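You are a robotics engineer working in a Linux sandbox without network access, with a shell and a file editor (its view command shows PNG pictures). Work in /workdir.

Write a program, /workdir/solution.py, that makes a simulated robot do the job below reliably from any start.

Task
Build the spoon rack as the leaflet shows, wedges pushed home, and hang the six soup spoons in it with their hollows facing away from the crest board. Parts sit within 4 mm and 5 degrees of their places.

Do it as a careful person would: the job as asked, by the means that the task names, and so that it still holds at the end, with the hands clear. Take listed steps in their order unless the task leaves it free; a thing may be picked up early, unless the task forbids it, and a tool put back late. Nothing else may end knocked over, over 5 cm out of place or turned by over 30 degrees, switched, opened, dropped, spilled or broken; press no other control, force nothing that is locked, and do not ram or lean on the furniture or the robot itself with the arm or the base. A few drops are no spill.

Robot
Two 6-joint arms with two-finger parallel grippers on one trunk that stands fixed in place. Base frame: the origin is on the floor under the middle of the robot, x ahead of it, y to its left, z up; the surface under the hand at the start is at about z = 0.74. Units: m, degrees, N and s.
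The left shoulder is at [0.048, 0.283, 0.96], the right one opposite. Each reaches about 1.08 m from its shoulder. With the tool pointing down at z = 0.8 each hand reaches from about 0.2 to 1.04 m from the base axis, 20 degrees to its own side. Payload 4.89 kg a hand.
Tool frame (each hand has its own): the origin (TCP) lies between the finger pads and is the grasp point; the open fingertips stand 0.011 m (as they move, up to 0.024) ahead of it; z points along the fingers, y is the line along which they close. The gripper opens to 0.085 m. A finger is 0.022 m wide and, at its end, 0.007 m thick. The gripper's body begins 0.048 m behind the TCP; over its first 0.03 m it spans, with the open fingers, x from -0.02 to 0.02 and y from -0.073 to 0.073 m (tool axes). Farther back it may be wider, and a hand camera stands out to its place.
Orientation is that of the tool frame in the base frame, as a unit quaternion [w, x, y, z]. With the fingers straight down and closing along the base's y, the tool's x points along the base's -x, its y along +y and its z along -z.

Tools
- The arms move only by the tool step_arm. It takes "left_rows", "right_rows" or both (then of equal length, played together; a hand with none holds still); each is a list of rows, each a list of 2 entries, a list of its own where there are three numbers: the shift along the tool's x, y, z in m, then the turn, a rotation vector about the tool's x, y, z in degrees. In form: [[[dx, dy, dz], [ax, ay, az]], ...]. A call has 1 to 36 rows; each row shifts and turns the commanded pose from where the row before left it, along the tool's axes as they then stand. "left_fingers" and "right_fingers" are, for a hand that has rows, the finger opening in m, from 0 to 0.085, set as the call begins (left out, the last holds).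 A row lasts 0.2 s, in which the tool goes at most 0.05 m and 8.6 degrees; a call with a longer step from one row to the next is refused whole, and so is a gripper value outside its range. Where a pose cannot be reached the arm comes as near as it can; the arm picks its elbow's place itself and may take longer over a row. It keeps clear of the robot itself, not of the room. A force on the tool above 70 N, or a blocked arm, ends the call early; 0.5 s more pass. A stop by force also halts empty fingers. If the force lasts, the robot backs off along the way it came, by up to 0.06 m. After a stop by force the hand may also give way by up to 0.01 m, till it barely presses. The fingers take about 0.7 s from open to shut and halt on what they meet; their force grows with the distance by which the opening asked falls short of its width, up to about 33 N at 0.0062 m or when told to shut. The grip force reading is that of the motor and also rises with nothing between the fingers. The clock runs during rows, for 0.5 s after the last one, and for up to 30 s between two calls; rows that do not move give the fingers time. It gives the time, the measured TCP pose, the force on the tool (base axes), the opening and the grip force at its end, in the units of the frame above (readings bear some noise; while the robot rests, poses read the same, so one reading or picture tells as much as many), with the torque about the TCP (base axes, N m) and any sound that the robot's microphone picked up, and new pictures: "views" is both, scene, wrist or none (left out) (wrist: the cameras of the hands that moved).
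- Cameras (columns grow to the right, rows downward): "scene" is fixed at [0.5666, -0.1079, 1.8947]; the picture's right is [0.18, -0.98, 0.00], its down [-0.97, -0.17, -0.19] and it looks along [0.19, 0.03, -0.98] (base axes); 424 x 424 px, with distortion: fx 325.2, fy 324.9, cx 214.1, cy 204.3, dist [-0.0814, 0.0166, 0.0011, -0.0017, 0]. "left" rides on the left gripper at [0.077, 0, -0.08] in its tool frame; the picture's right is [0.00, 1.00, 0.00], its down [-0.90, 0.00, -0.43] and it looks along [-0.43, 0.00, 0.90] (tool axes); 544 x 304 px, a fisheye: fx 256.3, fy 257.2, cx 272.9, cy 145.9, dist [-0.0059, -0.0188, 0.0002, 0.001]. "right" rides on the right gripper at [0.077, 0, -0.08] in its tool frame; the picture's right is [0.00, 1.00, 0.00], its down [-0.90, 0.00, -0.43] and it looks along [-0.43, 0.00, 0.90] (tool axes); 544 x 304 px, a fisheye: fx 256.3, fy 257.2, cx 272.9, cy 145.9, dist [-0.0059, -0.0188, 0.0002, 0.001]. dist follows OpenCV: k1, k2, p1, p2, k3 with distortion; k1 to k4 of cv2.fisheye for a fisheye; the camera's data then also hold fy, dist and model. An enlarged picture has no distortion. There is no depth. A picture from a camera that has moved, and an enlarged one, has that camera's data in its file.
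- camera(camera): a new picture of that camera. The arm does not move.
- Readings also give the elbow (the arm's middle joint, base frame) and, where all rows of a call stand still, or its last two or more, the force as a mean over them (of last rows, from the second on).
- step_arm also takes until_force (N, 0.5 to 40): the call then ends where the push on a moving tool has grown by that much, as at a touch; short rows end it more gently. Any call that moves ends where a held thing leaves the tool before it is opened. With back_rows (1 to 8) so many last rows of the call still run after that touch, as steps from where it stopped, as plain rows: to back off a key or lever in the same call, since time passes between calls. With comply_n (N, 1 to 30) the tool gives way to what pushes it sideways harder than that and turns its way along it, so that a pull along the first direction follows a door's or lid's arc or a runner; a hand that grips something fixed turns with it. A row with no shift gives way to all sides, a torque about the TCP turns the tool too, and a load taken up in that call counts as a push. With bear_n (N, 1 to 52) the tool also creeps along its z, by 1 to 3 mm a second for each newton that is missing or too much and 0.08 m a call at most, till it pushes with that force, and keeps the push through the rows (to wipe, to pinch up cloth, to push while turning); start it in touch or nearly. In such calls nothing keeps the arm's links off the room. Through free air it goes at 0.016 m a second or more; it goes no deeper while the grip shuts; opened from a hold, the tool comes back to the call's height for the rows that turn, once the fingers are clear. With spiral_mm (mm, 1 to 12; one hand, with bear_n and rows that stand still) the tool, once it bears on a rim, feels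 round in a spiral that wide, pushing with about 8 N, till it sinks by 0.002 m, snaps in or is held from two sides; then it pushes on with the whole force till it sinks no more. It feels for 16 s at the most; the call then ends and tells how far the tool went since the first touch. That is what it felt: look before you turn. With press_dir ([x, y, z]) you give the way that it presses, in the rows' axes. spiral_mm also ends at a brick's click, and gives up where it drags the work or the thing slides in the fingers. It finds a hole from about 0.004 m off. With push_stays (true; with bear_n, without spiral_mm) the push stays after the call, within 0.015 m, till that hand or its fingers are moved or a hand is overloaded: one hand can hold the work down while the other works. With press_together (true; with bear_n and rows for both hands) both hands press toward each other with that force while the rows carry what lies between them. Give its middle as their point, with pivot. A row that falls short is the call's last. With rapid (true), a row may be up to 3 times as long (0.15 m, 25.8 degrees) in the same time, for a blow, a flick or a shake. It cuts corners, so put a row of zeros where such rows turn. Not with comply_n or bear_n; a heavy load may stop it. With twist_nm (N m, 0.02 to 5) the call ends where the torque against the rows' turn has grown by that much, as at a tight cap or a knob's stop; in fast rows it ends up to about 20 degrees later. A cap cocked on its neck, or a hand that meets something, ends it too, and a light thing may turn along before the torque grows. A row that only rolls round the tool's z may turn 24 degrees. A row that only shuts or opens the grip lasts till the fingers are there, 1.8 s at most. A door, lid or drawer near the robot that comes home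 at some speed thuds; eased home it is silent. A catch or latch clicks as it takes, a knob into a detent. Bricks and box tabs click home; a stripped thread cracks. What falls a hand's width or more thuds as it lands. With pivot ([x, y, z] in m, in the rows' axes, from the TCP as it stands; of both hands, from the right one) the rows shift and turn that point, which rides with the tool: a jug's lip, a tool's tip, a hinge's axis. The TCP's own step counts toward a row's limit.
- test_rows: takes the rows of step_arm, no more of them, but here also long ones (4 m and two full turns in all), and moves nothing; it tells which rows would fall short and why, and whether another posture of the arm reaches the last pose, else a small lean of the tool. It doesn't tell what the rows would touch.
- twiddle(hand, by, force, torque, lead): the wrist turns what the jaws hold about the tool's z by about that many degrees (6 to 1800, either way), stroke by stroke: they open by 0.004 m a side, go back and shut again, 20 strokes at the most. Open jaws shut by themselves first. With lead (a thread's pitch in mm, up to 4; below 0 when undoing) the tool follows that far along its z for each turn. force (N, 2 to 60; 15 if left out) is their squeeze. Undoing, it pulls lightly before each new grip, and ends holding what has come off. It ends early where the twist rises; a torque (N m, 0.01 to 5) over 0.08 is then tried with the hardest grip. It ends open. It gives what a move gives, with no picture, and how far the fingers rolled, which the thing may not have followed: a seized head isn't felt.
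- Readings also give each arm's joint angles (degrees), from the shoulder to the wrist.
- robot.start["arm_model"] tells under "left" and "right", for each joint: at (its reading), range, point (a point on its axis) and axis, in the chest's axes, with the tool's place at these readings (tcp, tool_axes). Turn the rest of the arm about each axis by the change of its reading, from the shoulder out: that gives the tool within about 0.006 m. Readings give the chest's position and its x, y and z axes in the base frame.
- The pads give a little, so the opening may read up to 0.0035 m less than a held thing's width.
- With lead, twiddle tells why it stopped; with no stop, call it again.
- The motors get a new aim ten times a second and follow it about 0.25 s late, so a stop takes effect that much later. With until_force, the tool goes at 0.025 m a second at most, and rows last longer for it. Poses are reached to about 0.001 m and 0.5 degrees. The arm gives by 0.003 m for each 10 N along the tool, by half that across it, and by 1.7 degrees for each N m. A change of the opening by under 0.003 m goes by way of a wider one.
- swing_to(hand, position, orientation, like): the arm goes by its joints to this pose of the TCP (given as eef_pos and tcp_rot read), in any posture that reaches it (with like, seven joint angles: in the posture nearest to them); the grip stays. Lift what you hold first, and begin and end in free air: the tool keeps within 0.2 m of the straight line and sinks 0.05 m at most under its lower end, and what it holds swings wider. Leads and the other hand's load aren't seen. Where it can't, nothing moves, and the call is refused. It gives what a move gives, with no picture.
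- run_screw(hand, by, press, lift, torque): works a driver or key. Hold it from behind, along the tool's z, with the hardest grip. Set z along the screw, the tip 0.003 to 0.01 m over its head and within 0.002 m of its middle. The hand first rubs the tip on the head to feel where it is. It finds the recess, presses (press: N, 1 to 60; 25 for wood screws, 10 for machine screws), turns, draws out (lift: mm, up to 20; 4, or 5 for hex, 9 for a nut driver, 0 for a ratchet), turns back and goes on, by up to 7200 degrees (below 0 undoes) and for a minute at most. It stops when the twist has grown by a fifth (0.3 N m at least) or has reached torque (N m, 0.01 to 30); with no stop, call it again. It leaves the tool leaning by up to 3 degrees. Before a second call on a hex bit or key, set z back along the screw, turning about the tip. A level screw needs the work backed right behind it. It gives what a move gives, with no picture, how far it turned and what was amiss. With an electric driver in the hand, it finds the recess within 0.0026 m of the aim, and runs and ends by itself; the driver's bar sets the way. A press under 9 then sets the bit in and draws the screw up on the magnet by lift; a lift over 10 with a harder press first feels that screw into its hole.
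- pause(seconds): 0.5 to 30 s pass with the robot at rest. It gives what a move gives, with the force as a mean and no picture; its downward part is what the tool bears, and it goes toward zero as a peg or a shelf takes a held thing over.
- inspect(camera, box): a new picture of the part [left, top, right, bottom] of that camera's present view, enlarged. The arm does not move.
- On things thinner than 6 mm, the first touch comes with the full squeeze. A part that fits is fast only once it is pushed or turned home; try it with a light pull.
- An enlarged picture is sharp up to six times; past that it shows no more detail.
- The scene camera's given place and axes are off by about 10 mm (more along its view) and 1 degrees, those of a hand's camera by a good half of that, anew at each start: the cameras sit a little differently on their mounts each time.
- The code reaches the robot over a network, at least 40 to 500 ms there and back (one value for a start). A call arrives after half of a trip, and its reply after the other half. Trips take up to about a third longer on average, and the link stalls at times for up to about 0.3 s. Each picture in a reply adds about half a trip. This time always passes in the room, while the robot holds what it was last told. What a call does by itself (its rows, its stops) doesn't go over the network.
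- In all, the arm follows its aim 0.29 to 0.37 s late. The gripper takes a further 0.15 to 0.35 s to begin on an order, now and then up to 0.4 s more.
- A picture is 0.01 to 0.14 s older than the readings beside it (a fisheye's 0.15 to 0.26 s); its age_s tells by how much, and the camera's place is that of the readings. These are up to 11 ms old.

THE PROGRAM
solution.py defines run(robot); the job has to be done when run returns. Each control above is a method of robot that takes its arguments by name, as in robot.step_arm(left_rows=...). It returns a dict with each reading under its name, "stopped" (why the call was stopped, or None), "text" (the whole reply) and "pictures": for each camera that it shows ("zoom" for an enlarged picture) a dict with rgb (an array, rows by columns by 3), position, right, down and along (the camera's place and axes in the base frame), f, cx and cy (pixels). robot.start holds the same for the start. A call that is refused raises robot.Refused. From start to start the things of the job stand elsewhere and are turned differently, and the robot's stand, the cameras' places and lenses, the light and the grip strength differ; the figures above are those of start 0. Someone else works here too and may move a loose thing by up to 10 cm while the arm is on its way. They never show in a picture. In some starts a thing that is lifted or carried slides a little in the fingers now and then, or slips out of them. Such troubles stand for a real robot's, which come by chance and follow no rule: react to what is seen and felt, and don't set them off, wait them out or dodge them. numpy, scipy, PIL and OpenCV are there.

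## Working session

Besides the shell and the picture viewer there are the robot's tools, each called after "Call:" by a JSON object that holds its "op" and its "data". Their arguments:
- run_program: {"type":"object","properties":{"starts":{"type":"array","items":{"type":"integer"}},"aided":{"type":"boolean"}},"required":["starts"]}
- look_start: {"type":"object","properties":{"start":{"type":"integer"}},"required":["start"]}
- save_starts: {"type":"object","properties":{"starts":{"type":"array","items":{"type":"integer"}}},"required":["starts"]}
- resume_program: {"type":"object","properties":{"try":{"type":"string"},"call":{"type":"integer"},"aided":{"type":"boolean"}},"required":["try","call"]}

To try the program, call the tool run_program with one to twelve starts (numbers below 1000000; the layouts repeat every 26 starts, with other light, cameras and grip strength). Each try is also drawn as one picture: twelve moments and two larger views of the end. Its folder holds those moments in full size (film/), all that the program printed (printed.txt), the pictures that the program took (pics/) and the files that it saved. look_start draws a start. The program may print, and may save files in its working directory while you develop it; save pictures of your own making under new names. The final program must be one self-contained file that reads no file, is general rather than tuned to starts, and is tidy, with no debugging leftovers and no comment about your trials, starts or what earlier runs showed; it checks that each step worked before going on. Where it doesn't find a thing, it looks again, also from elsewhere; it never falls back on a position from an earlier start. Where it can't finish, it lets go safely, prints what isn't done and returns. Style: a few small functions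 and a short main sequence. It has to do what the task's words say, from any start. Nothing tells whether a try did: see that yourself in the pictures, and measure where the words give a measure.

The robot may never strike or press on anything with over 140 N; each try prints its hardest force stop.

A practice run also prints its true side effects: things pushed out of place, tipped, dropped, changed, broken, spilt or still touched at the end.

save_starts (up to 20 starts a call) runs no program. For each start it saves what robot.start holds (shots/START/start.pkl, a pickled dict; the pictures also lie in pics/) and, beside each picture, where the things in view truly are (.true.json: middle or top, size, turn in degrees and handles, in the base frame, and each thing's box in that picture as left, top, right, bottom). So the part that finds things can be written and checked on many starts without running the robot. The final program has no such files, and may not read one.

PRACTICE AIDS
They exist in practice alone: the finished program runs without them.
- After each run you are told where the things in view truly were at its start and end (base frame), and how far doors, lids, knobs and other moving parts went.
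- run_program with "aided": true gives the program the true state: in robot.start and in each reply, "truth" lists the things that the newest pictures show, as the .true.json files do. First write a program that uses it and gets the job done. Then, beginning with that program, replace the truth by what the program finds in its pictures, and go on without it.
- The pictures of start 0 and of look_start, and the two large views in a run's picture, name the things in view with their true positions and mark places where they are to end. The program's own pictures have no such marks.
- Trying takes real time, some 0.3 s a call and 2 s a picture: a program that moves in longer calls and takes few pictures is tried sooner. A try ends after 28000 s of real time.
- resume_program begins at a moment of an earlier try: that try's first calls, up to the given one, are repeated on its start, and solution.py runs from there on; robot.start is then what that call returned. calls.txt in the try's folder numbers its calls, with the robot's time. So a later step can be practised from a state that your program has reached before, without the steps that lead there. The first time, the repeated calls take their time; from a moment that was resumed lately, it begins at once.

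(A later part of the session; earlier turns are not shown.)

View /workdir/tmp/a.png

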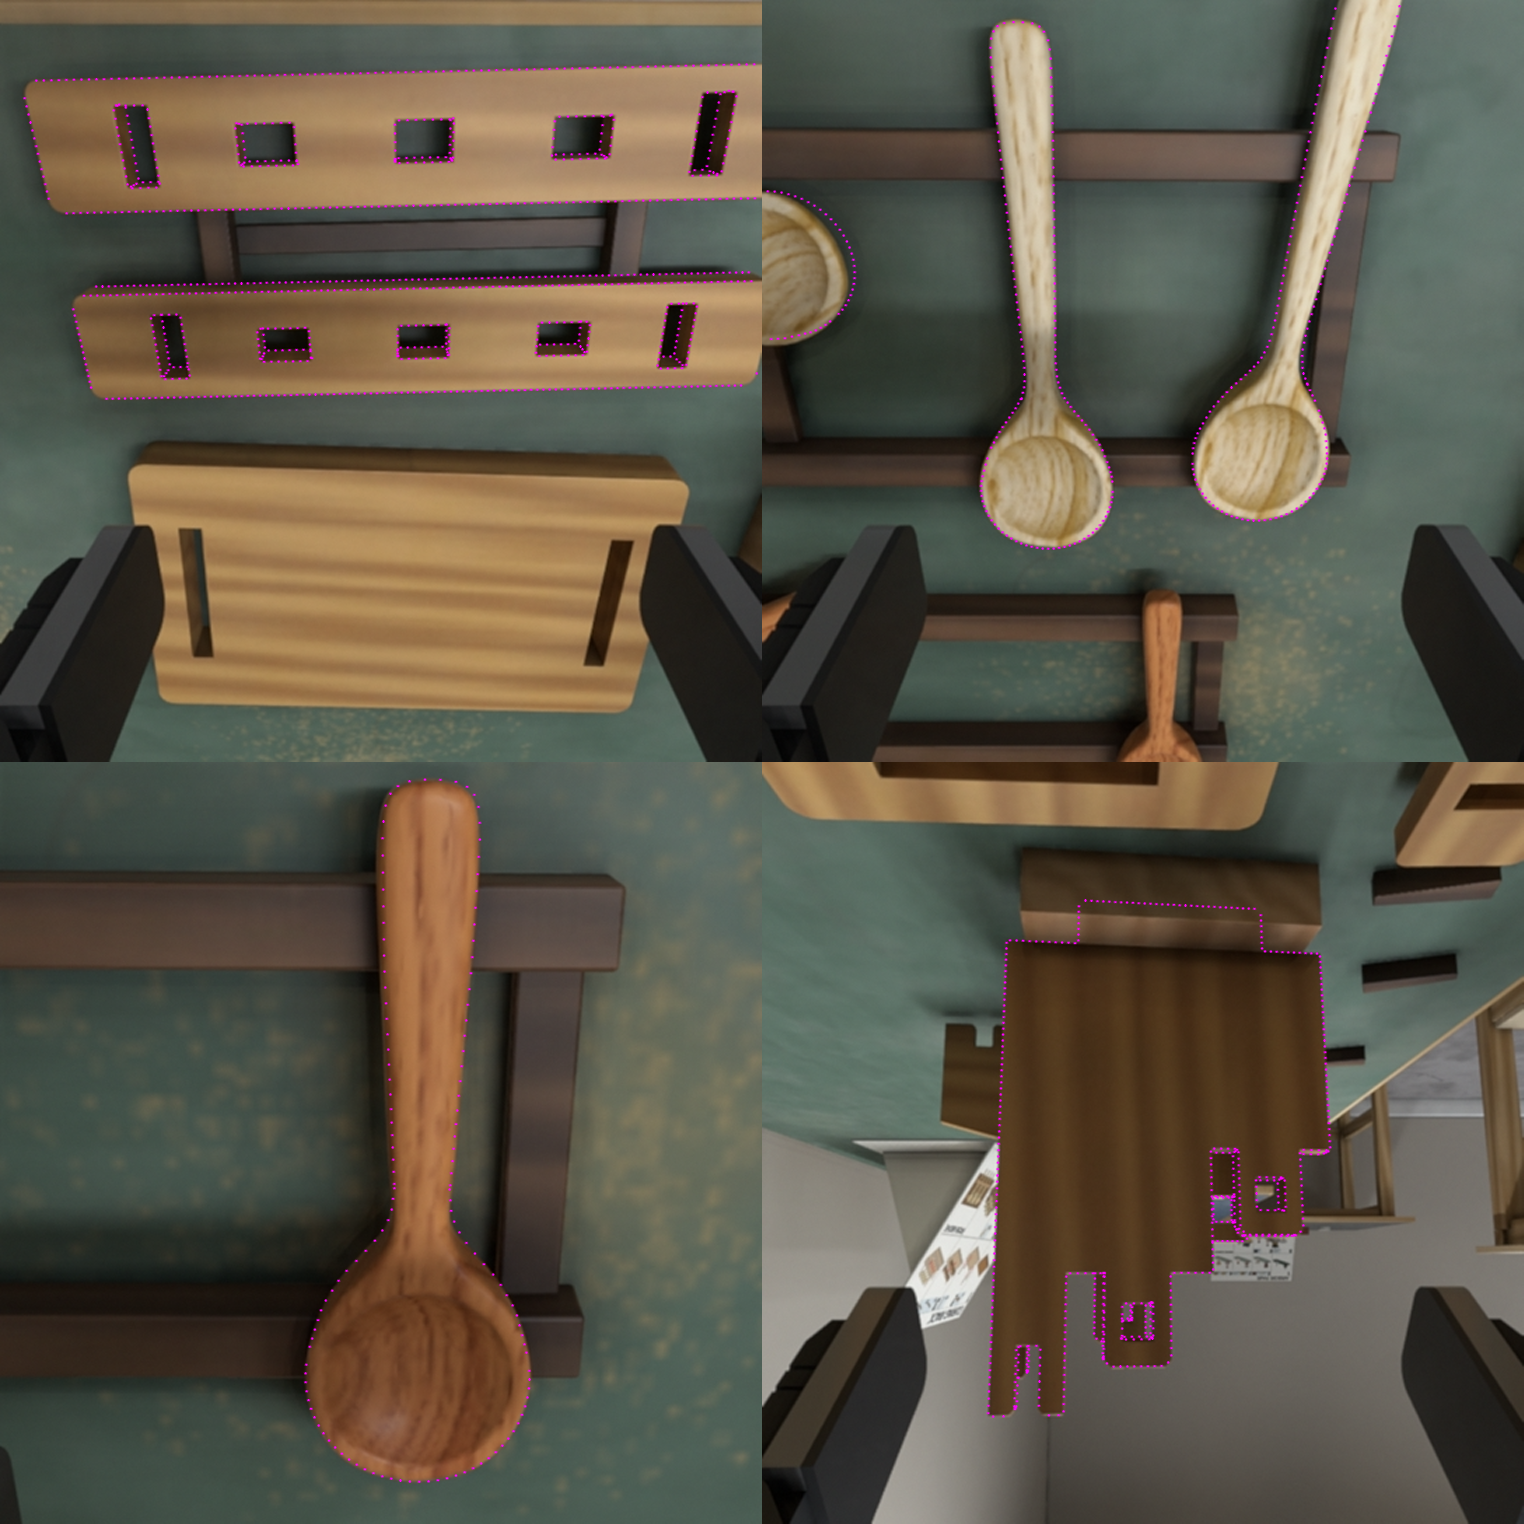

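```bash
cd /workdir && ls -la . src dev tmp runs | head -120
```

```text
.:
total 48
drwxr-xr-x  9 agent agent 4096 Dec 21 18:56 .
drwxr-xr-x 22 root  root  4096 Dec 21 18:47 ..
drwxr-xr-x  2 agent agent 4096 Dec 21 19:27 dev
drwxr-xr-x  2 agent agent 4096 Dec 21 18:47 pics
drwxr-xr-x  9 agent agent 4096 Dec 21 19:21 runs
drwxr-xr-x 28 agent agent 4096 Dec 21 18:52 shots
-rw-r--r--  1 agent agent 4144 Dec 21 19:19 solution.py
drwxr-xr-x  2 agent agent 4096 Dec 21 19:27 src
drwxr-xr-x  3 agent agent 4096 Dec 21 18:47 start0
drwxr-xr-x  2 agent agent 4096 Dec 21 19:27 tmp

dev:
total 24
drwxr-xr-x 2 agent agent 4096 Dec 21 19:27 .
drwxr-xr-x 9 agent agent 4096 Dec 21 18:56 ..
-rw-r--r-- 1 agent agent 2276 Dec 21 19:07 base0.py
-rw-r--r-- 1 agent agent 1441 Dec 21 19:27 load.py
-rw-r--r-- 1 agent agent  321 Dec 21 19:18 truth.py
-rw-r--r-- 1 agent agent 3315 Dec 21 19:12 vis0.py

runs:
total 36
drwxr-xr-x 9 agent agent 4096 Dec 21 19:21 .
drwxr-xr-x 9 agent agent 4096 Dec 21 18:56 ..
drwxr-xr-x 3 agent agent 4096 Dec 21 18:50 002_start1
drwxr-xr-x 4 agent agent 4096 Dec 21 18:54 004_start21
drwxr-xr-x 4 agent agent 4096 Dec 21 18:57 005_start4
drwxr-xr-x 4 agent agent 4096 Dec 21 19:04 006_start3
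drwxr-xr-x 4 agent agent 4096 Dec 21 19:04 006_start4
drwxr-xr-x 4 agent agent 4096 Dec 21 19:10 007_start4
drwxr-xr-x 4 agent agent 4096 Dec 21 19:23 008_start4

src:
total 36
drwxr-xr-x 2 agent agent  4096 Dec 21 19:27 .
drwxr-xr-x 9 agent agent  4096 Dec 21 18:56 ..
-rw-r--r-- 1 agent agent  2347 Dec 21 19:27 10_geometry.py
-rw-r--r-- 1 agent agent  7374 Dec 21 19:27 20_shapes.py
-rw-r--r-- 1 agent agent 14590 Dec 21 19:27 30_vision.py

tmp:
total 10808
drwxr-xr-x 2 agent agent    4096 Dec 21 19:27 .
drwxr-xr-x 9 agent agent    4096 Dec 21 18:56 ..
-rw-r--r-- 1 agent agent 2065825 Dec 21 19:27 a.png
-rw-r--r-- 1 agent agent    1791 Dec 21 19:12 cal.py
-rw-r--r-- 1 agent agent     408 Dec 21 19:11 cal_cam.npy
-rw-r--r-- 1 agent agent     408 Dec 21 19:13 cal_mix.npy
-rw-r--r-- 1 agent agent     408 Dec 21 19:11 cal_tool.npy
-rw-r--r-- 1 agent agent    1266 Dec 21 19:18 col.py
-rw-r--r-- 1 agent agent     736 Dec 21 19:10 lg.py
-rw-r--r-- 1 agent agent 3028297 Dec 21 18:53 m0.png
-rw-r--r-- 1 agent agent 3124151 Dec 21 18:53 m1.png
-rw-r--r-- 1 agent agent 2778804 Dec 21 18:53 m2.png
-rw-r--r-- 1 agent agent     450 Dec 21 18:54 mo.py
-rw-r--r-- 1 agent agent     492 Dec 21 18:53 mont.py
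-rw-r--r-- 1 agent agent     572 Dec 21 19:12 r1.py
-rw-r--r-- 1 agent agent    1288 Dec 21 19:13 r2.py
-rw-r--r-- 1 agent agent     880 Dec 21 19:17 r3.py
-rw-r--r-- 1 agent agent     783 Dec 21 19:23 r4.py
-rw-r--r-- 1 agent agent     930 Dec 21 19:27 t1.py
```

```bash
cd /workdir && cat src/10_geometry.py src/20_shapes.py
```

```text
"""Builds the spoon rack and hangs the six spoons in it.

Lengths are in mm and angles in degrees; a pose is a 4 x 4 matrix. The rack's frame lies in the middle of
the foot's top, with x along the foot, y towards the crest board and z up.
"""
import itertools

import cv2
import numpy as np
from numpy.linalg import inv, norm
from scipy import ndimage, optimize, spatial
from scipy.spatial.transform import Rotation

X, Y, Z = np.eye(3)


class Trouble(Exception):
    """A step did not work."""


# ---------------------------------------------------------------- poses

def pose(x=0, y=0, z=0, rx=0, ry=0, rz=0):
    """The pose with this origin and rotation vector."""
    result = np.eye(4)
    result[:3, :3] = Rotation.from_rotvec([rx, ry, rz], degrees=True).as_matrix()
    result[:3, 3] = x, y, z
    return result


def frame(origin, y, z):
    """The pose with this origin and z axis whose y axis is nearest to y."""
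    z = unit(z)
    x = unit(np.cross(y, z))
    result = np.eye(4)
    result[:3] = np.column_stack([x, np.cross(z, x), z, origin])
    return result


def numbers(transform):
    """The six numbers that pose() makes this transform from."""
    return np.r_[transform[:3, 3], Rotation.from_matrix(transform[:3, :3]).as_rotvec(degrees=True)]


def unit(vector):
    return vector / np.maximum(norm(vector, axis=-1, keepdims=True), 1e-9)


def heading(angle):
    return np.array([np.cos(np.radians(angle)), np.sin(np.radians(angle)), 0])


def carry(transform, points):
    return np.asarray(points) @ transform[:3, :3].T + transform[:3, 3]


def shifted(transform, shift):
    result = transform.copy()
    result[..., :3, 3] += shift
    return result


def apart(first, second):
    """Distance and angle between two poses."""
    step = numbers(inv(first) @ second)
    return norm(step[:3]), norm(step[3:])


def between(first, second, step, turn=7.5):
    """Poses along the straight way from first to second, the first left out."""
    whole = numbers(inv(first) @ second)
    count = int(max(norm(whole[:3]) / step, norm(whole[3:]) / turn) + 1 - 1e-6) or 1
    return [first @ pose(*whole * (i + 1) / count) for i in range(count)]


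def tilt(transform):
    return np.degrees(np.arccos(np.clip(transform[2, 2], -1, 1)))


def yaw(transform):
    return np.degrees(np.arctan2(transform[1, 0], transform[0, 0]))


# ---------------------------------------------------------------- the parts

class Field:
    """Signed distance to a region of a plane that is given as a raster."""

    def __init__(self, inside, corner, cell):
        self.corner, self.cell = np.asarray(corner, float), cell
        outer, inner = (cv2.distanceTransform(m.astype(np.uint8), cv2.DIST_L2, 0) for m in (~inside, inside))
        self.values = np.minimum(np.where(inside, 0.5 - inner, outer - 0.5) * cell, 2000)

    def __call__(self, points):
        index = (points[..., :2] - self.corner) / self.cell
        within = np.clip(index, 0, np.array(self.values.shape[::-1]) - 1)
        column, row = np.moveaxis(np.rint(within).astype(int), -1, 0)
        return self.values[row, column] + norm(index - within, axis=-1) * self.cell


def extruded(flat, across):
    """Distance to a solid, from the distances to its outline and to its faces."""
    return np.hypot(np.maximum(flat, 0), np.maximum(across, 0)) + np.minimum(np.maximum(flat, across), 0)


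class Shape:
    """A board cut to an outline (counterclockwise) with holes; plane places the outline in the part's frame."""

    def __init__(self, name, wood, outline, thick, holes=(), plane=pose(), rounded=False, two_ended=False):
        self.name, self.wood, self.thick, self.plane, self.rounded = name, wood, thick, plane, rounded
        self.turns = [pose(), pose(rz=180)] if two_ended else [pose()]
        loops = [np.array(outline, float)] + [np.array(hole, float)[::-1] for hole in holes]
        self.low, self.high = np.r_[loops[0].min(0), -thick / 2], np.r_[loops[0].max(0), thick / 2]
        self.centre, self.radius = carry(plane, (self.low + self.high) / 2), norm(self.high - self.low) / 2
        corner = self.low[:2] - 70
        inside = np.zeros(np.rint((self.high[:2] + 70 - corner) * 4).astype(int)[::-1], np.uint8)
        cv2.fillPoly(inside, [np.rint((loop - corner) * 64).astype(np.int32) for loop in loops], 1, shift=4)
        self.field = Field(inside > 0, corner, 0.25)
        edges = np.array([edge for loop in loops for edge in self.edges(loop)]) @ plane[:3, :3].T
        self.points, self.tangents, self.faces = edges[:, 0] + plane[:3, 3], edges[:, 1], edges[:, 2:]
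        rim = np.array([np.r_[a + (b - a) * t, 0] for a, b in zip(loops[0], np.roll(loops[0], -1, 0))
                        for t in np.arange(0, 1, 8 / max(norm(b - a), 1e-6))])
        self.balls = np.c_[carry(plane, rim), np.full(len(rim), thick / 2)]

    def edges(self, loop):
        """Samples of the edges of a loop: point, tangent and the normals of the two faces that meet there."""
        half = self.thick * (0.15 if self.rounded else 0.5)
        loop = np.c_[loop, np.zeros(len(loop))]
        for before, a, b in zip(np.roll(loop, 1, 0), loop, np.roll(loop, -1, 0)):
            length, along, last = norm(b - a), unit(b - a), unit(a - before)
            count = int(length / 2.5 + (0.8 if self.rounded else -0.3))
            for t, face in itertools.product((np.arange(count) + 0.5) / max(count, 1), (-Z, Z)):
                yield a + (b - a) * t + face * half, along, face, np.cross(along, Z)
            if along @ last < 0.8 and not self.rounded:
                for t in (-0.5, 0, 0.5):
                    yield a + Z * half * t, Z, np.cross(last, Z), np.cross(along, Z)


class Thing:
    """A shape at a pose."""

    def __init__(self, shape, where):
        self.shape, self.pose, self.seated = shape, where, False

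    @property
    def centre(self):
        return carry(self.pose, self.shape.centre)

    def distance(self, points):
        local = carry(inv(self.pose @ self.shape.plane), points)
        return extruded(self.shape.field(local), abs(local[..., 2]) - self.shape.thick / 2)

    def hides(self, points, eye):
        """Which points lie behind this thing as seen from the eye."""
        back = inv(self.pose @ self.shape.plane)
        start = carry(back, points)
        ray = carry(back, eye) - start + 1e-9
        bounds = np.stack([self.shape.low - start, self.shape.high - start]) / ray
        enter, leave = np.maximum(bounds.min(0).max(1), 0), np.minimum(bounds.max(0).min(1), 1)
        hidden = (leave - enter) * norm(ray, axis=1) > 0.5
        steps = np.linspace(enter[hidden], leave[hidden], 32)[..., None]
        hidden[hidden] = self.shape.field(start[hidden] + steps * ray[hidden]).min(0) < -0.4
        return hidden


def box(width, height, x=0, y=0, corner=0):
    """Outline of a rectangle with rounded corners."""
    arcs = [(q, a) for q in range(4) for a in ((0, 30, 60, 90) if corner else (45,))]
    return [np.sign(heading(90 * q + 45)[:2]) * (width / 2 - corner, height / 2 - corner)
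            + corner * heading(90 * q + a)[:2] + (x, y) for q, a in arcs]


def mirrored(half):
    """Outline from its upper half, which runs from right to left."""
    return list(half) + [(x, -y) for x, y in half[::-1] if y]


def spoon_outline(radius, stem):
    """Outline with the bowl's middle at the origin and the handle along x."""
    return mirrored(stem + [tuple(heading(a)[:2] * (radius + 1.5 * (a > 90), radius)) for a in range(70, 180, 10)]
                    + [(-radius - 1.5, 0)])


def tenon(y, z):
    return [(y + 13, z), (y + 13, z + 32.5), (y + 10.5, z + 35), (y - 10.5, z + 35), (y - 13, z + 32.5), (y - 13, z)]


SPAN, LOW_Y, HIGH_Y, CREST_Y = 100, -40, 14.5, 56
FOOT = Shape("foot", "oak", box(250, 148, corner=7), 22, [box(10.6, 80.8, x) for x in (-SPAN, SPAN)],
             pose(z=-11), two_ended=True)
SIDE = Shape("side", "oak",
             [(-66, 0), (-40, 0), (-40, -18.5), (-38.5, -20), (38.5, -20), (40, -18.5), (40, 0), (70, 0), (70, 190),
              (62.5, 190), (60.5, 188), (60.5, 165), (51.5, 165), (51.5, 188), (49.5, 190), (42.3, 190), (42.3, 138),
              *tenon(HIGH_Y, 138), (-15.5, 138), (-15.5, 88), *tenon(LOW_Y, 88), (-66, 88)],
             10, [box(12, 13.5, LOW_Y, 106.3), box(12, 13.5, HIGH_Y, 156.3)], frame((0, 0, 0), Z, X))
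SHELF = Shape("shelf", "oak", box(270, 44, corner=4), 12,
              [box(11.5, 27.3, x) for x in (-SPAN, SPAN)] + [box(20.3, 14.1, x) for x in (-55, 0, 55)], two_ended=True)
WEDGE = Shape("wedge", "walnut", mirrored([(24, 3.9), (-24, 7)]), 12)
CREST = Shape("crest board", "oak",
              [(-125, 0), (-108, 0), (-105.8, 2.5), (-105.8, 15), (-94.2, 15), (-94.2, 2.5), (-92, 0), (92, 0),
               (94.2, 2.5), (94.2, 15), (105.8, 15), (105.8, 2.5), (108, 0), (125, 0)]
              + [(x, 88 - 23 * (x / 125) ** 2) for x in np.linspace(125, -125, 21)],
              8, plane=frame((0, 0, 0), Z, -Y), two_ended=True)
LONG_SPOON = Shape("long ash spoon", "ash",
                   spoon_outline(23, [(146.5, 0), (146, 5), (143.5, 7.3), (139, 8), (115, 7.5), (75, 6), (48, 4.9),
                                      (41, 5.2), (35, 6.8), (30, 9.8), (23, 14.8), (15, 19.3)]), 12, rounded=True)
SHORT_SPOON = Shape("short cherry spoon", "cherry",
                    spoon_outline(20.5, [(102.2, 0), (101.7, 4.6), (99.5, 6.8), (95, 7.4), (75, 6.9), (50, 5.4),
                                         (37, 4.7), (31, 5.3), (27, 7.3), (23, 10.5), (19, 14), (13, 17.5)]),
                    12, rounded=True)
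STAND = Shape("stand", "oak", box(220, 120), 27, plane=pose(z=-13.5))
STOCK = [(STAND, pose()), (SIDE, pose()), (SIDE, pose(x=80)), (CREST, pose(x=-80, z=-20, rz=90))]
```

```bash
cd /workdir && cat src/30_vision.py && cat dev/load.py dev/truth.py tmp/t1.py
```

```text
# ---------------------------------------------------------------- pictures

MOUNT = frame((77, 0, -80), (-0.903, 0, -0.43), (-0.43, 0, 0.903))
# Logarithms of red/green, blue/green and brightness, less those of the bench top: the mean and the spread.
WOODS = {"oak": ((0.45, -0.35, -0.1), (0.13, 0.14, 0.9)), "walnut": ((0.38, -0.03, -0.7), (0.14, 0.13, 0.6)),
         "ash": ((0.28, -0.15, 0.5), (0.09, 0.13, 0.35)), "cherry": ((0.65, -0.39, -0.1), (0.13, 0.16, 0.6)),
         "paper": ((0.17, 0.11, 0.6), (0.08, 0.08, 0.3))}


def log_colours(rgb):
    logs = np.log(cv2.GaussianBlur(rgb.astype(np.float32), (0, 0), 0.6) + 4)
    return np.stack([logs[..., 0] - logs[..., 1], logs[..., 2] - logs[..., 1], logs[..., 1]], -1)


def bench_colour(colours):
    """The median colour of the green pixels and their share."""
    red, blue, light = np.moveaxis(colours, -1, 0)
    green = (light > 3.6) & (blue < 0.03) & (red + blue < -0.15) & (red < -0.08)
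    return (np.median(colours[green], 0) if green.any() else np.array([-0.15, -0.11, 4.7])), green.mean()


class Lens:
    """What is known of a camera: the colour it gives the bench, and its error of place, turn and scale (%)."""

    def __init__(self, picture):
        self.bench, self.error = bench_colour(log_colours(picture["rgb"]))[0], np.zeros(7)


class View:
    """A picture and the place it was taken from; a hand camera's view knows its tool pose and fingers."""

    def __init__(self, picture, lens, tcp=None, fingers=np.zeros((0, 4))):
        self.picture, self.lens = picture, lens
        self.nominal = frame(np.array(picture["position"]) * 1000, picture["down"], np.array(picture["along"]))
        self.tool = self.nominal @ inv(MOUNT)
        if tcp is not None:
            self.tool[:3, 3] = tcp
            self.nominal = self.tool @ MOUNT
        self.fingers = np.c_[carry(self.tool, fingers[:, :3]), fingers[:, 3]]
        colours = log_colours(picture["rgb"])
        own, share = bench_colour(colours)
        self.colours = (colours - np.r_[lens.bench[:2], (own if share > 0.03 else lens.bench)[2]]).astype(np.float32)
        self.levels = (picture["rgb"].astype(np.float32) / 255) ** 1.4 * 300
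        self.usable = cv2.blur(picture["rgb"].max(-1), (5, 5)) > 6
        self.usable = cv2.erode(self.usable.astype(np.float32), np.ones((7, 7)), borderValue=0)
        for (column, row), ball in zip(self.pixels(self.fingers[:, :3]), self.fingers):
            radius = picture["f"] * (ball[3] + 1.5) / norm(ball[:3] - self.eye)
            if abs(column) + abs(row) < 5000:
                cv2.circle(self.usable, (int(column), int(row)), int(radius), 0, -1)

    @property
    def eye(self):
        return carry(self.nominal, self.lens.error[:3])

    def pixels(self, points, error=None):
        error, picture = self.lens.error if error is None else error, self.picture
        local = carry(inv(self.nominal @ pose(*error[:6])), points)
        flat = local[..., :2] / np.maximum(local[..., 2:], 1e-3)
        radius = norm(flat, axis=-1, keepdims=True) + 1e-9
        if picture.get("model") == "fisheye":
            angle = np.arctan(radius)
            flat = flat / radius * angle * np.polyval(np.r_[picture["dist"][::-1], 1], angle ** 2)
        elif "dist" in picture:
            k1, k2, p1, p2 = picture["dist"][:4]
            skew = 2 * flat * (flat @ [p2, p1])[..., None] + radius ** 2 * [p2, p1]
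            flat = flat * (1 + k1 * radius ** 2 + k2 * radius ** 4) + skew
        focal = np.array([picture["f"], picture.get("fy", picture["f"])]) * (1 + error[6] / 100)
        return np.clip(flat * focal + (picture["cx"], picture["cy"]), -1e4, 1e4)

    def likeness(self, wood):
        """For each pixel, from 0 to 1, how like this material it looks."""
        if wood == "bench":
            return np.clip((0.14 - self.colours[..., 0]) / 0.06, 0, 1) * (self.colours[..., 1] < 0.15)
        mean, spread = WOODS[wood]
        return np.minimum(1.4 * np.exp(-0.5 * (((self.colours - mean) / spread) ** 2).sum(-1)), 1)


def sample(image, pixels):
    """The image at a two-dimensional array of pixel positions."""
    return cv2.remap(np.asarray(image, np.float32), pixels.astype(np.float32), None, cv2.INTER_LINEAR)


def lattice(low, high, cell, height):
    columns, rows = np.meshgrid(np.arange(low[0], high[0], cell), np.arange(low[1], high[1], cell))
    return np.stack([columns, rows, np.full(columns.shape, float(height))], -1)


def plan_views(views, wood, points):
    """The likeness to a material at these points in each view; not a number where a view does not show them."""
    layers = []
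    for view in views:
        pixels = view.pixels(points)
        layers.append(np.where(sample(view.usable, pixels) > 0.9, sample(view.likeness(wood), pixels), np.nan))
    return np.array(layers)


def template(model, level, cell):
    """Weights that favour the model's cut at this level and disfavour a border round it."""
    reach = max(norm(carry(where, shape.balls[:, :3])[:, :2], axis=1).max() for shape, where in model) + 12
    reach = np.ceil(reach / cell) * cell
    points = lattice((-reach, -reach), (reach + 1, reach + 1), cell, level)
    inside = np.min([Thing(*part).distance(points) for part in model], 0) < 0
    away = Field(inside, (-reach, -reach), cell).values
    border = (away > 1.5) & (away < 11)
    return (inside / inside.sum() - border / border.sum()).astype(np.float32)


def candidates(model, levels, height, views, centre, radius, count):
    """The best matching level poses, with scores up to 1, of a model whose origin is at this height."""
    shape = model[0][0]
    cell = 1.5 if shape.radius < 40 else 2.5
    weights = [template(model, level, cell) for level in levels]
    size = len(weights[0])
    low = np.asarray(centre[:2]) - radius - size // 2 * cell
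    high = 2 * np.asarray(centre[:2]) - low
    maps = []
    for level in levels:
        layers = plan_views(views, shape.wood, lattice(low, high, cell, height + level))
        seen = np.isfinite(layers).sum(0)
        mean = np.nansum(layers, 0) / np.maximum(seen, 1)
        maps.append(np.where(seen, (mean + np.fmin.reduce(layers)) / 2, 0.2).astype(np.float32))
    best, angles = -1.0, 0.0
    for angle in np.arange(0, 360 / len(shape.turns), 7.5 if shape.radius < 40 else 4):
        turn = cv2.getRotationMatrix2D((size // 2, size // 2), -angle, 1)
        score = np.mean([cv2.matchTemplate(image, cv2.warpAffine(weight, turn, (size, size)), cv2.TM_CCORR)
                         for image, weight in zip(maps, weights)], 0)
        best, angles = np.maximum(score, best), np.where(score > best, angle, angles)
    peaks = np.argwhere((best == ndimage.maximum_filter(best, int(22 / cell))) & (best > 0.2))
    peaks = sorted(map(tuple, peaks), key=lambda peak: -best[peak])[:count]
    return [(best[peak], pose(*low + (np.array(peak[::-1]) + size // 2) * cell, height, rz=angles[peak]))
            for peak in peaks]


class Edges:
    """The edges of some things that a view should show, and how the picture changes across each."""

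    def __init__(self, view, things, others, reach):
        self.view, self.offsets = view, np.arange(-reach, reach + 0.1, 0.5)
        points, tangents = np.concatenate([self.facing(thing) for thing in things], 1)
        shown = sample(view.usable, view.pixels(points)[None])[0] > 0.9 if len(points) else np.zeros(0, bool)
        for other in others + [thing for thing in things if not thing.shape.rounded]:
            shown[shown] = ~other.hides(points[shown], view.eye)
        self.points, self.pixels = points[shown], view.pixels(points[shown])
        along = view.pixels(self.points + tangents[shown]) - self.pixels
        self.normals = unit(along[:, ::-1] * (1, -1))
        self.weights = np.clip(norm(along, axis=1), 0.1, 1)
        self.slopes = np.zeros((0, len(self.offsets)))
        if shown.any():
            steps = np.arange(-reach - 0.5, reach + 0.6, 0.5)[:, None]
            across = self.pixels[:, None] + steps * self.normals[:, None]
            profile = sum(sample(view.levels, across + k * unit(along)[:, None]) for k in (-1.5, 0, 1.5)) / 3
            change = norm(profile[:, 2:] - profile[:, :-2], axis=2) * (sample(view.usable, across)[:, 1:-1] > 0.9)
            self.slopes = change / (12 + 0.06 * profile[:, 1:-1].mean(2))
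            for a, b in spatial.cKDTree(self.pixels).query_pairs(2.5):
                if norm(self.points[a] - self.points[b]) > 6:
                    self.weights[[a, b]] = np.minimum(self.weights[[a, b]], 0.3)

    def facing(self, thing):
        shape = thing.shape
        towards = unit(carry(inv(thing.pose), self.view.eye) - shape.points)
        first, second = np.einsum("nfk,nk->fn", shape.faces, towards)
        chosen = first * second < 0 if shape.rounded else np.maximum(first, second) > 0.03
        return carry(thing.pose, shape.points[chosen]), shape.tangents[chosen] @ thing.pose[:3, :3].T

    def nearest(self):
        """For each edge sample the offset of the picture's edge and how marked it is."""
        rows = np.arange(len(self.slopes))
        index = np.argmax((self.slopes * np.exp(-0.7 * (self.offsets / self.offsets[-1]) ** 2))[:, 1:-1], 1) + 1
        before, peak, after = (self.slopes[rows, index + k] for k in (-1, 0, 1))
        fine = np.clip(0.5 * (before - after) / np.minimum(before - 2 * peak + after, -1e-6), -1, 1)
        return self.offsets[index] + 0.5 * fine, np.clip((peak - 0.12) / 0.3, 0, 1) * (peak >= np.maximum(before, after))


class Fit:
    """Moves things as one piece, about and along the axes of a pivot, till their edges lie on those in the views.

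    Afterwards support is the share of the edges found, seen their length in samples, and motion what was done.
    """

    def __init__(self, things, views, spread, others=(), pivot=None):
        self.things, self.views, self.spread = things, views, np.array(spread, float)
        self.others = [other for other in others if other not in things]
        self.pivot = things[0].pose @ pose(*things[0].shape.centre) if pivot is None else pivot
        self.start, self.state = [thing.pose for thing in things], np.zeros(6)
        self.motion, self.support, self.seen = np.eye(4), 0, 0
        edges, rates = self.observe(2)
        if len(rates) < 12:
            return
        reach = np.clip(np.percentile(norm(rates * self.spread, axis=1), 80) * 2.5, 4, 60)
        self.search(*self.observe(np.ceil(reach)))
        for reach in (5, 3, 2.5, 2.5):
            self.refine(*self.observe(reach), reach / 4)

    def moved(self, state):
        return self.pivot @ pose(*state) @ inv(self.pivot)

    def place(self, state):
        self.state, self.motion = state, self.moved(state)
        for thing, start in zip(self.things, self.start):
            thing.pose = self.motion @ start

    def observe(self, reach):
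        """The edges in all views, and by how many pixels each moves across itself with each of the six numbers."""
        edges = [Edges(view, self.things, self.others, reach) for view in self.views]
        steps = [self.moved(self.state + 0.1 * axis) @ inv(self.motion) for axis in np.eye(6)]
        rates = [np.stack([((e.view.pixels(carry(step, e.points)) - e.pixels) * e.normals).sum(1) * 10
                           for step in steps], 1) for e in edges]
        return edges, np.concatenate(rates)

    def search(self, edges, rates):
        """Draws poses ever closer round those whose edges match best."""
        slopes, weights = (np.concatenate([getattr(e, name) for e in edges]) for name in ("slopes", "weights"))
        every = slice(None, None, len(slopes) // 500 + 1)
        slopes, weights, rates = slopes[every], weights[every], rates[every] * self.spread
        marks = slopes / (slopes + 0.6)
        marks = np.pad(marks - marks.mean(1, keepdims=True), ((0, 0), (1, 1))) * weights[:, None]
        width, random = marks.shape[1], np.random.default_rng(0)
        draws = random.normal(size=(4000, 6)) * 1.2
        for blur in np.geomspace(max(width / 24, 2), 1.5, 6):
            blurred = ndimage.gaussian_filter1d(marks, blur, axis=1) * blur ** 0.5
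            index = np.clip(np.rint(2 * draws @ rates.T + width // 2), 0, width - 1).astype(int)
            score = blurred[np.arange(len(marks)), index].sum(1) / weights.sum() - 0.004 * (draws ** 2).sum(1)
            best = draws[np.argsort(-score)[:40]]
            pairs = best[random.integers(40, size=(3, 1500))]
            draws = np.r_[best, pairs[0] + 0.5 * (pairs[1] - pairs[2]) * random.random((1500, 1))]
        self.place(best[0] * self.spread)

    def refine(self, edges, rates, scale):
        offsets, marked = np.concatenate([e.nearest() for e in edges], 1)
        weights, step = np.concatenate([e.weights for e in edges]), np.zeros(6)
        rates, state = rates * self.spread, self.state / np.maximum(self.spread, 1e-9)
        for _ in range(5):
            trust = weights * marked / (1 + ((offsets - rates @ step) / scale) ** 2)
            step = np.linalg.solve(rates.T * trust @ rates + np.eye(6), rates.T @ (trust * offsets) - state)
        self.place(self.state + step * self.spread)
        self.seen = weights.sum()
        self.support = (weights * marked * (abs(offsets - rates @ step) < 1.3)).sum() / max(self.seen, 8)


def calibrate(lens, views, foot):
    """Finds a hand camera's error, and the foot's pose, from views of the foot from several sides."""
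    sightings = []
    for view in views:
        alone = Thing(FOOT, foot.pose)
        if Fit([alone], [view], (9, 9, 6, 1, 1, 2)).support > 0.45:
            edges = Edges(view, [alone], [], 2.5)
            offsets, marked = edges.nearest()
            good = marked * edges.weights > 0.4
            found = edges.pixels + offsets[:, None] * edges.normals
            sightings.append((view, carry(inv(alone.pose), edges.points[good]), found[good], edges.normals[good]))
    if len(sightings) < 3:
        raise Trouble("too few clear views of the foot to calibrate a hand camera")

    def misses(state):
        where = foot.pose @ pose(*state[7:10], rz=state[10])
        pixels = [((view.pixels(carry(where, points), state[:7]) - found) * normals).sum(1)
                  for view, points, found, normals in sightings]
        return np.concatenate(pixels + [state[:7] / (8, 8, 8, 1, 1, 1, 0.3)])

    state = optimize.least_squares(misses, np.r_[lens.error, np.zeros(4)], loss="soft_l1", f_scale=0.5).x
    lens.error, foot.pose = state[:7], foot.pose @ pose(*state[7:10], rz=state[10])
    return np.median(abs(misses(state)))


import glob,sys
sys.path.insert(0,'/workdir/dev')
for _f in sorted(glob.glob('/workdir/src/*.py')): exec(compile(open(_f).read(),_f,'exec'))
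from truth import *
from PIL import Image
import time
np.set_printoptions(precision=2,suppress=True,linewidth=170)
SH={'rack foot':FOOT,'rack side':SIDE,'rack shelf':SHELF,'wedge':WEDGE,'crest board':CREST,'short cherry soup spoon':SHORT_SPOON,'long ash soup spoon':LONG_SPOON}
def true_things(T):
    out=[]
    for t in T:
        s=SH[t['name']]; c=np.array(t['centre'])*1000
        a=t['yaw']+(180 if s in(WEDGE,LONG_SPOON,SHORT_SPOON) else 0)
        th=Thing(s,pose(*c,rz=a)@pose(*-s.centre)); th.tilt=t['tilt']; out.append(th)
    return out
def draw(view,things,others=(),scale=1,colour=(255,0,255)):
    im=cv2.resize(view.picture['rgb'],None,fx=scale,fy=scale,interpolation=cv2.INTER_CUBIC)
    for t in things:
        e=Edges(view,[t],[o for o in list(things)+list(others) if o is not t],2)
        for p in e.pixels: cv2.circle(im,tuple(np.rint(((p+.5)*scale-.5)*16).astype(int)),10,colour,-1,cv2.LINE_AA,4)
    return im
def montage(ims,cols,out='/workdir/tmp/a.png'):
    w=max(i.shape[1] for i in ims); rows=[]
    for k in range(0,len(ims),cols):
        h=max(i.shape[0] for i in ims[k:k+cols]); r=np.zeros((h,w*cols,3),np.uint8)
        for j,i in enumerate(ims[k:k+cols]): r[:i.shape[0],j*w:j*w+i.shape[1]]=i
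        rows.append(r)
    Image.fromarray(np.vstack(rows)).save(out)
import json,pickle
def truth(s):
    T={}
    for c in ['scene','left','right']:
        for t in json.load(open(f'/workdir/shots/{s}/pics/000_{c}.true.json'))['things']: T[(t['name'],tuple(t['centre']))]=t
    return [T[k] for k in sorted(T)]
def start(s): return pickle.load(open(f'/workdir/shots/{s}/start.pkl','rb'))
exec(open('/workdir/dev/load.py').read())
L=pickle.load(open('runs/007_start4/log.pkl','rb')); d=start(4)
lens=Lens(d['pictures']['right'])
V=[View(p,lens,p['tool'][1]*1000) for p in L[:24]]
t=time.time(); c=candidates([(FOOT,pose())],[-1],762,[V[0]],(800,0),300,3); print(time.time()-t,[(s,numbers(p)) for s,p in c])
foot=Thing(FOOT,c[0][1]); t=time.time()
print(calibrate(lens,[V[i] for i in(1,3,5,7)],foot),lens.error,numbers(foot.pose),time.time()-t)
TT=true_things(truth(4)); ims=[]
for sh,views in [(SHELF,[9]),(LONG_SPOON,[10]),(SHORT_SPOON,[13]),(SIDE,[23])]:
    for th in [t for t in TT if t.shape is sh][:2]:
        p0=th.pose; th.pose=p0@pose(3,-3,1,0,0,2); t=time.time()
        f=Fit([th],[V[i] for i in views],(4,4,4,3,3,3),TT); print(sh.name,round(f.support,2),round(f.seen),numbers(inv(p0)@th.pose),round(time.time()-t,2))
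    ims.append(draw(V[views[0]],[t for t in TT if t.shape is sh],TT,1.4))
montage(ims,2)
```

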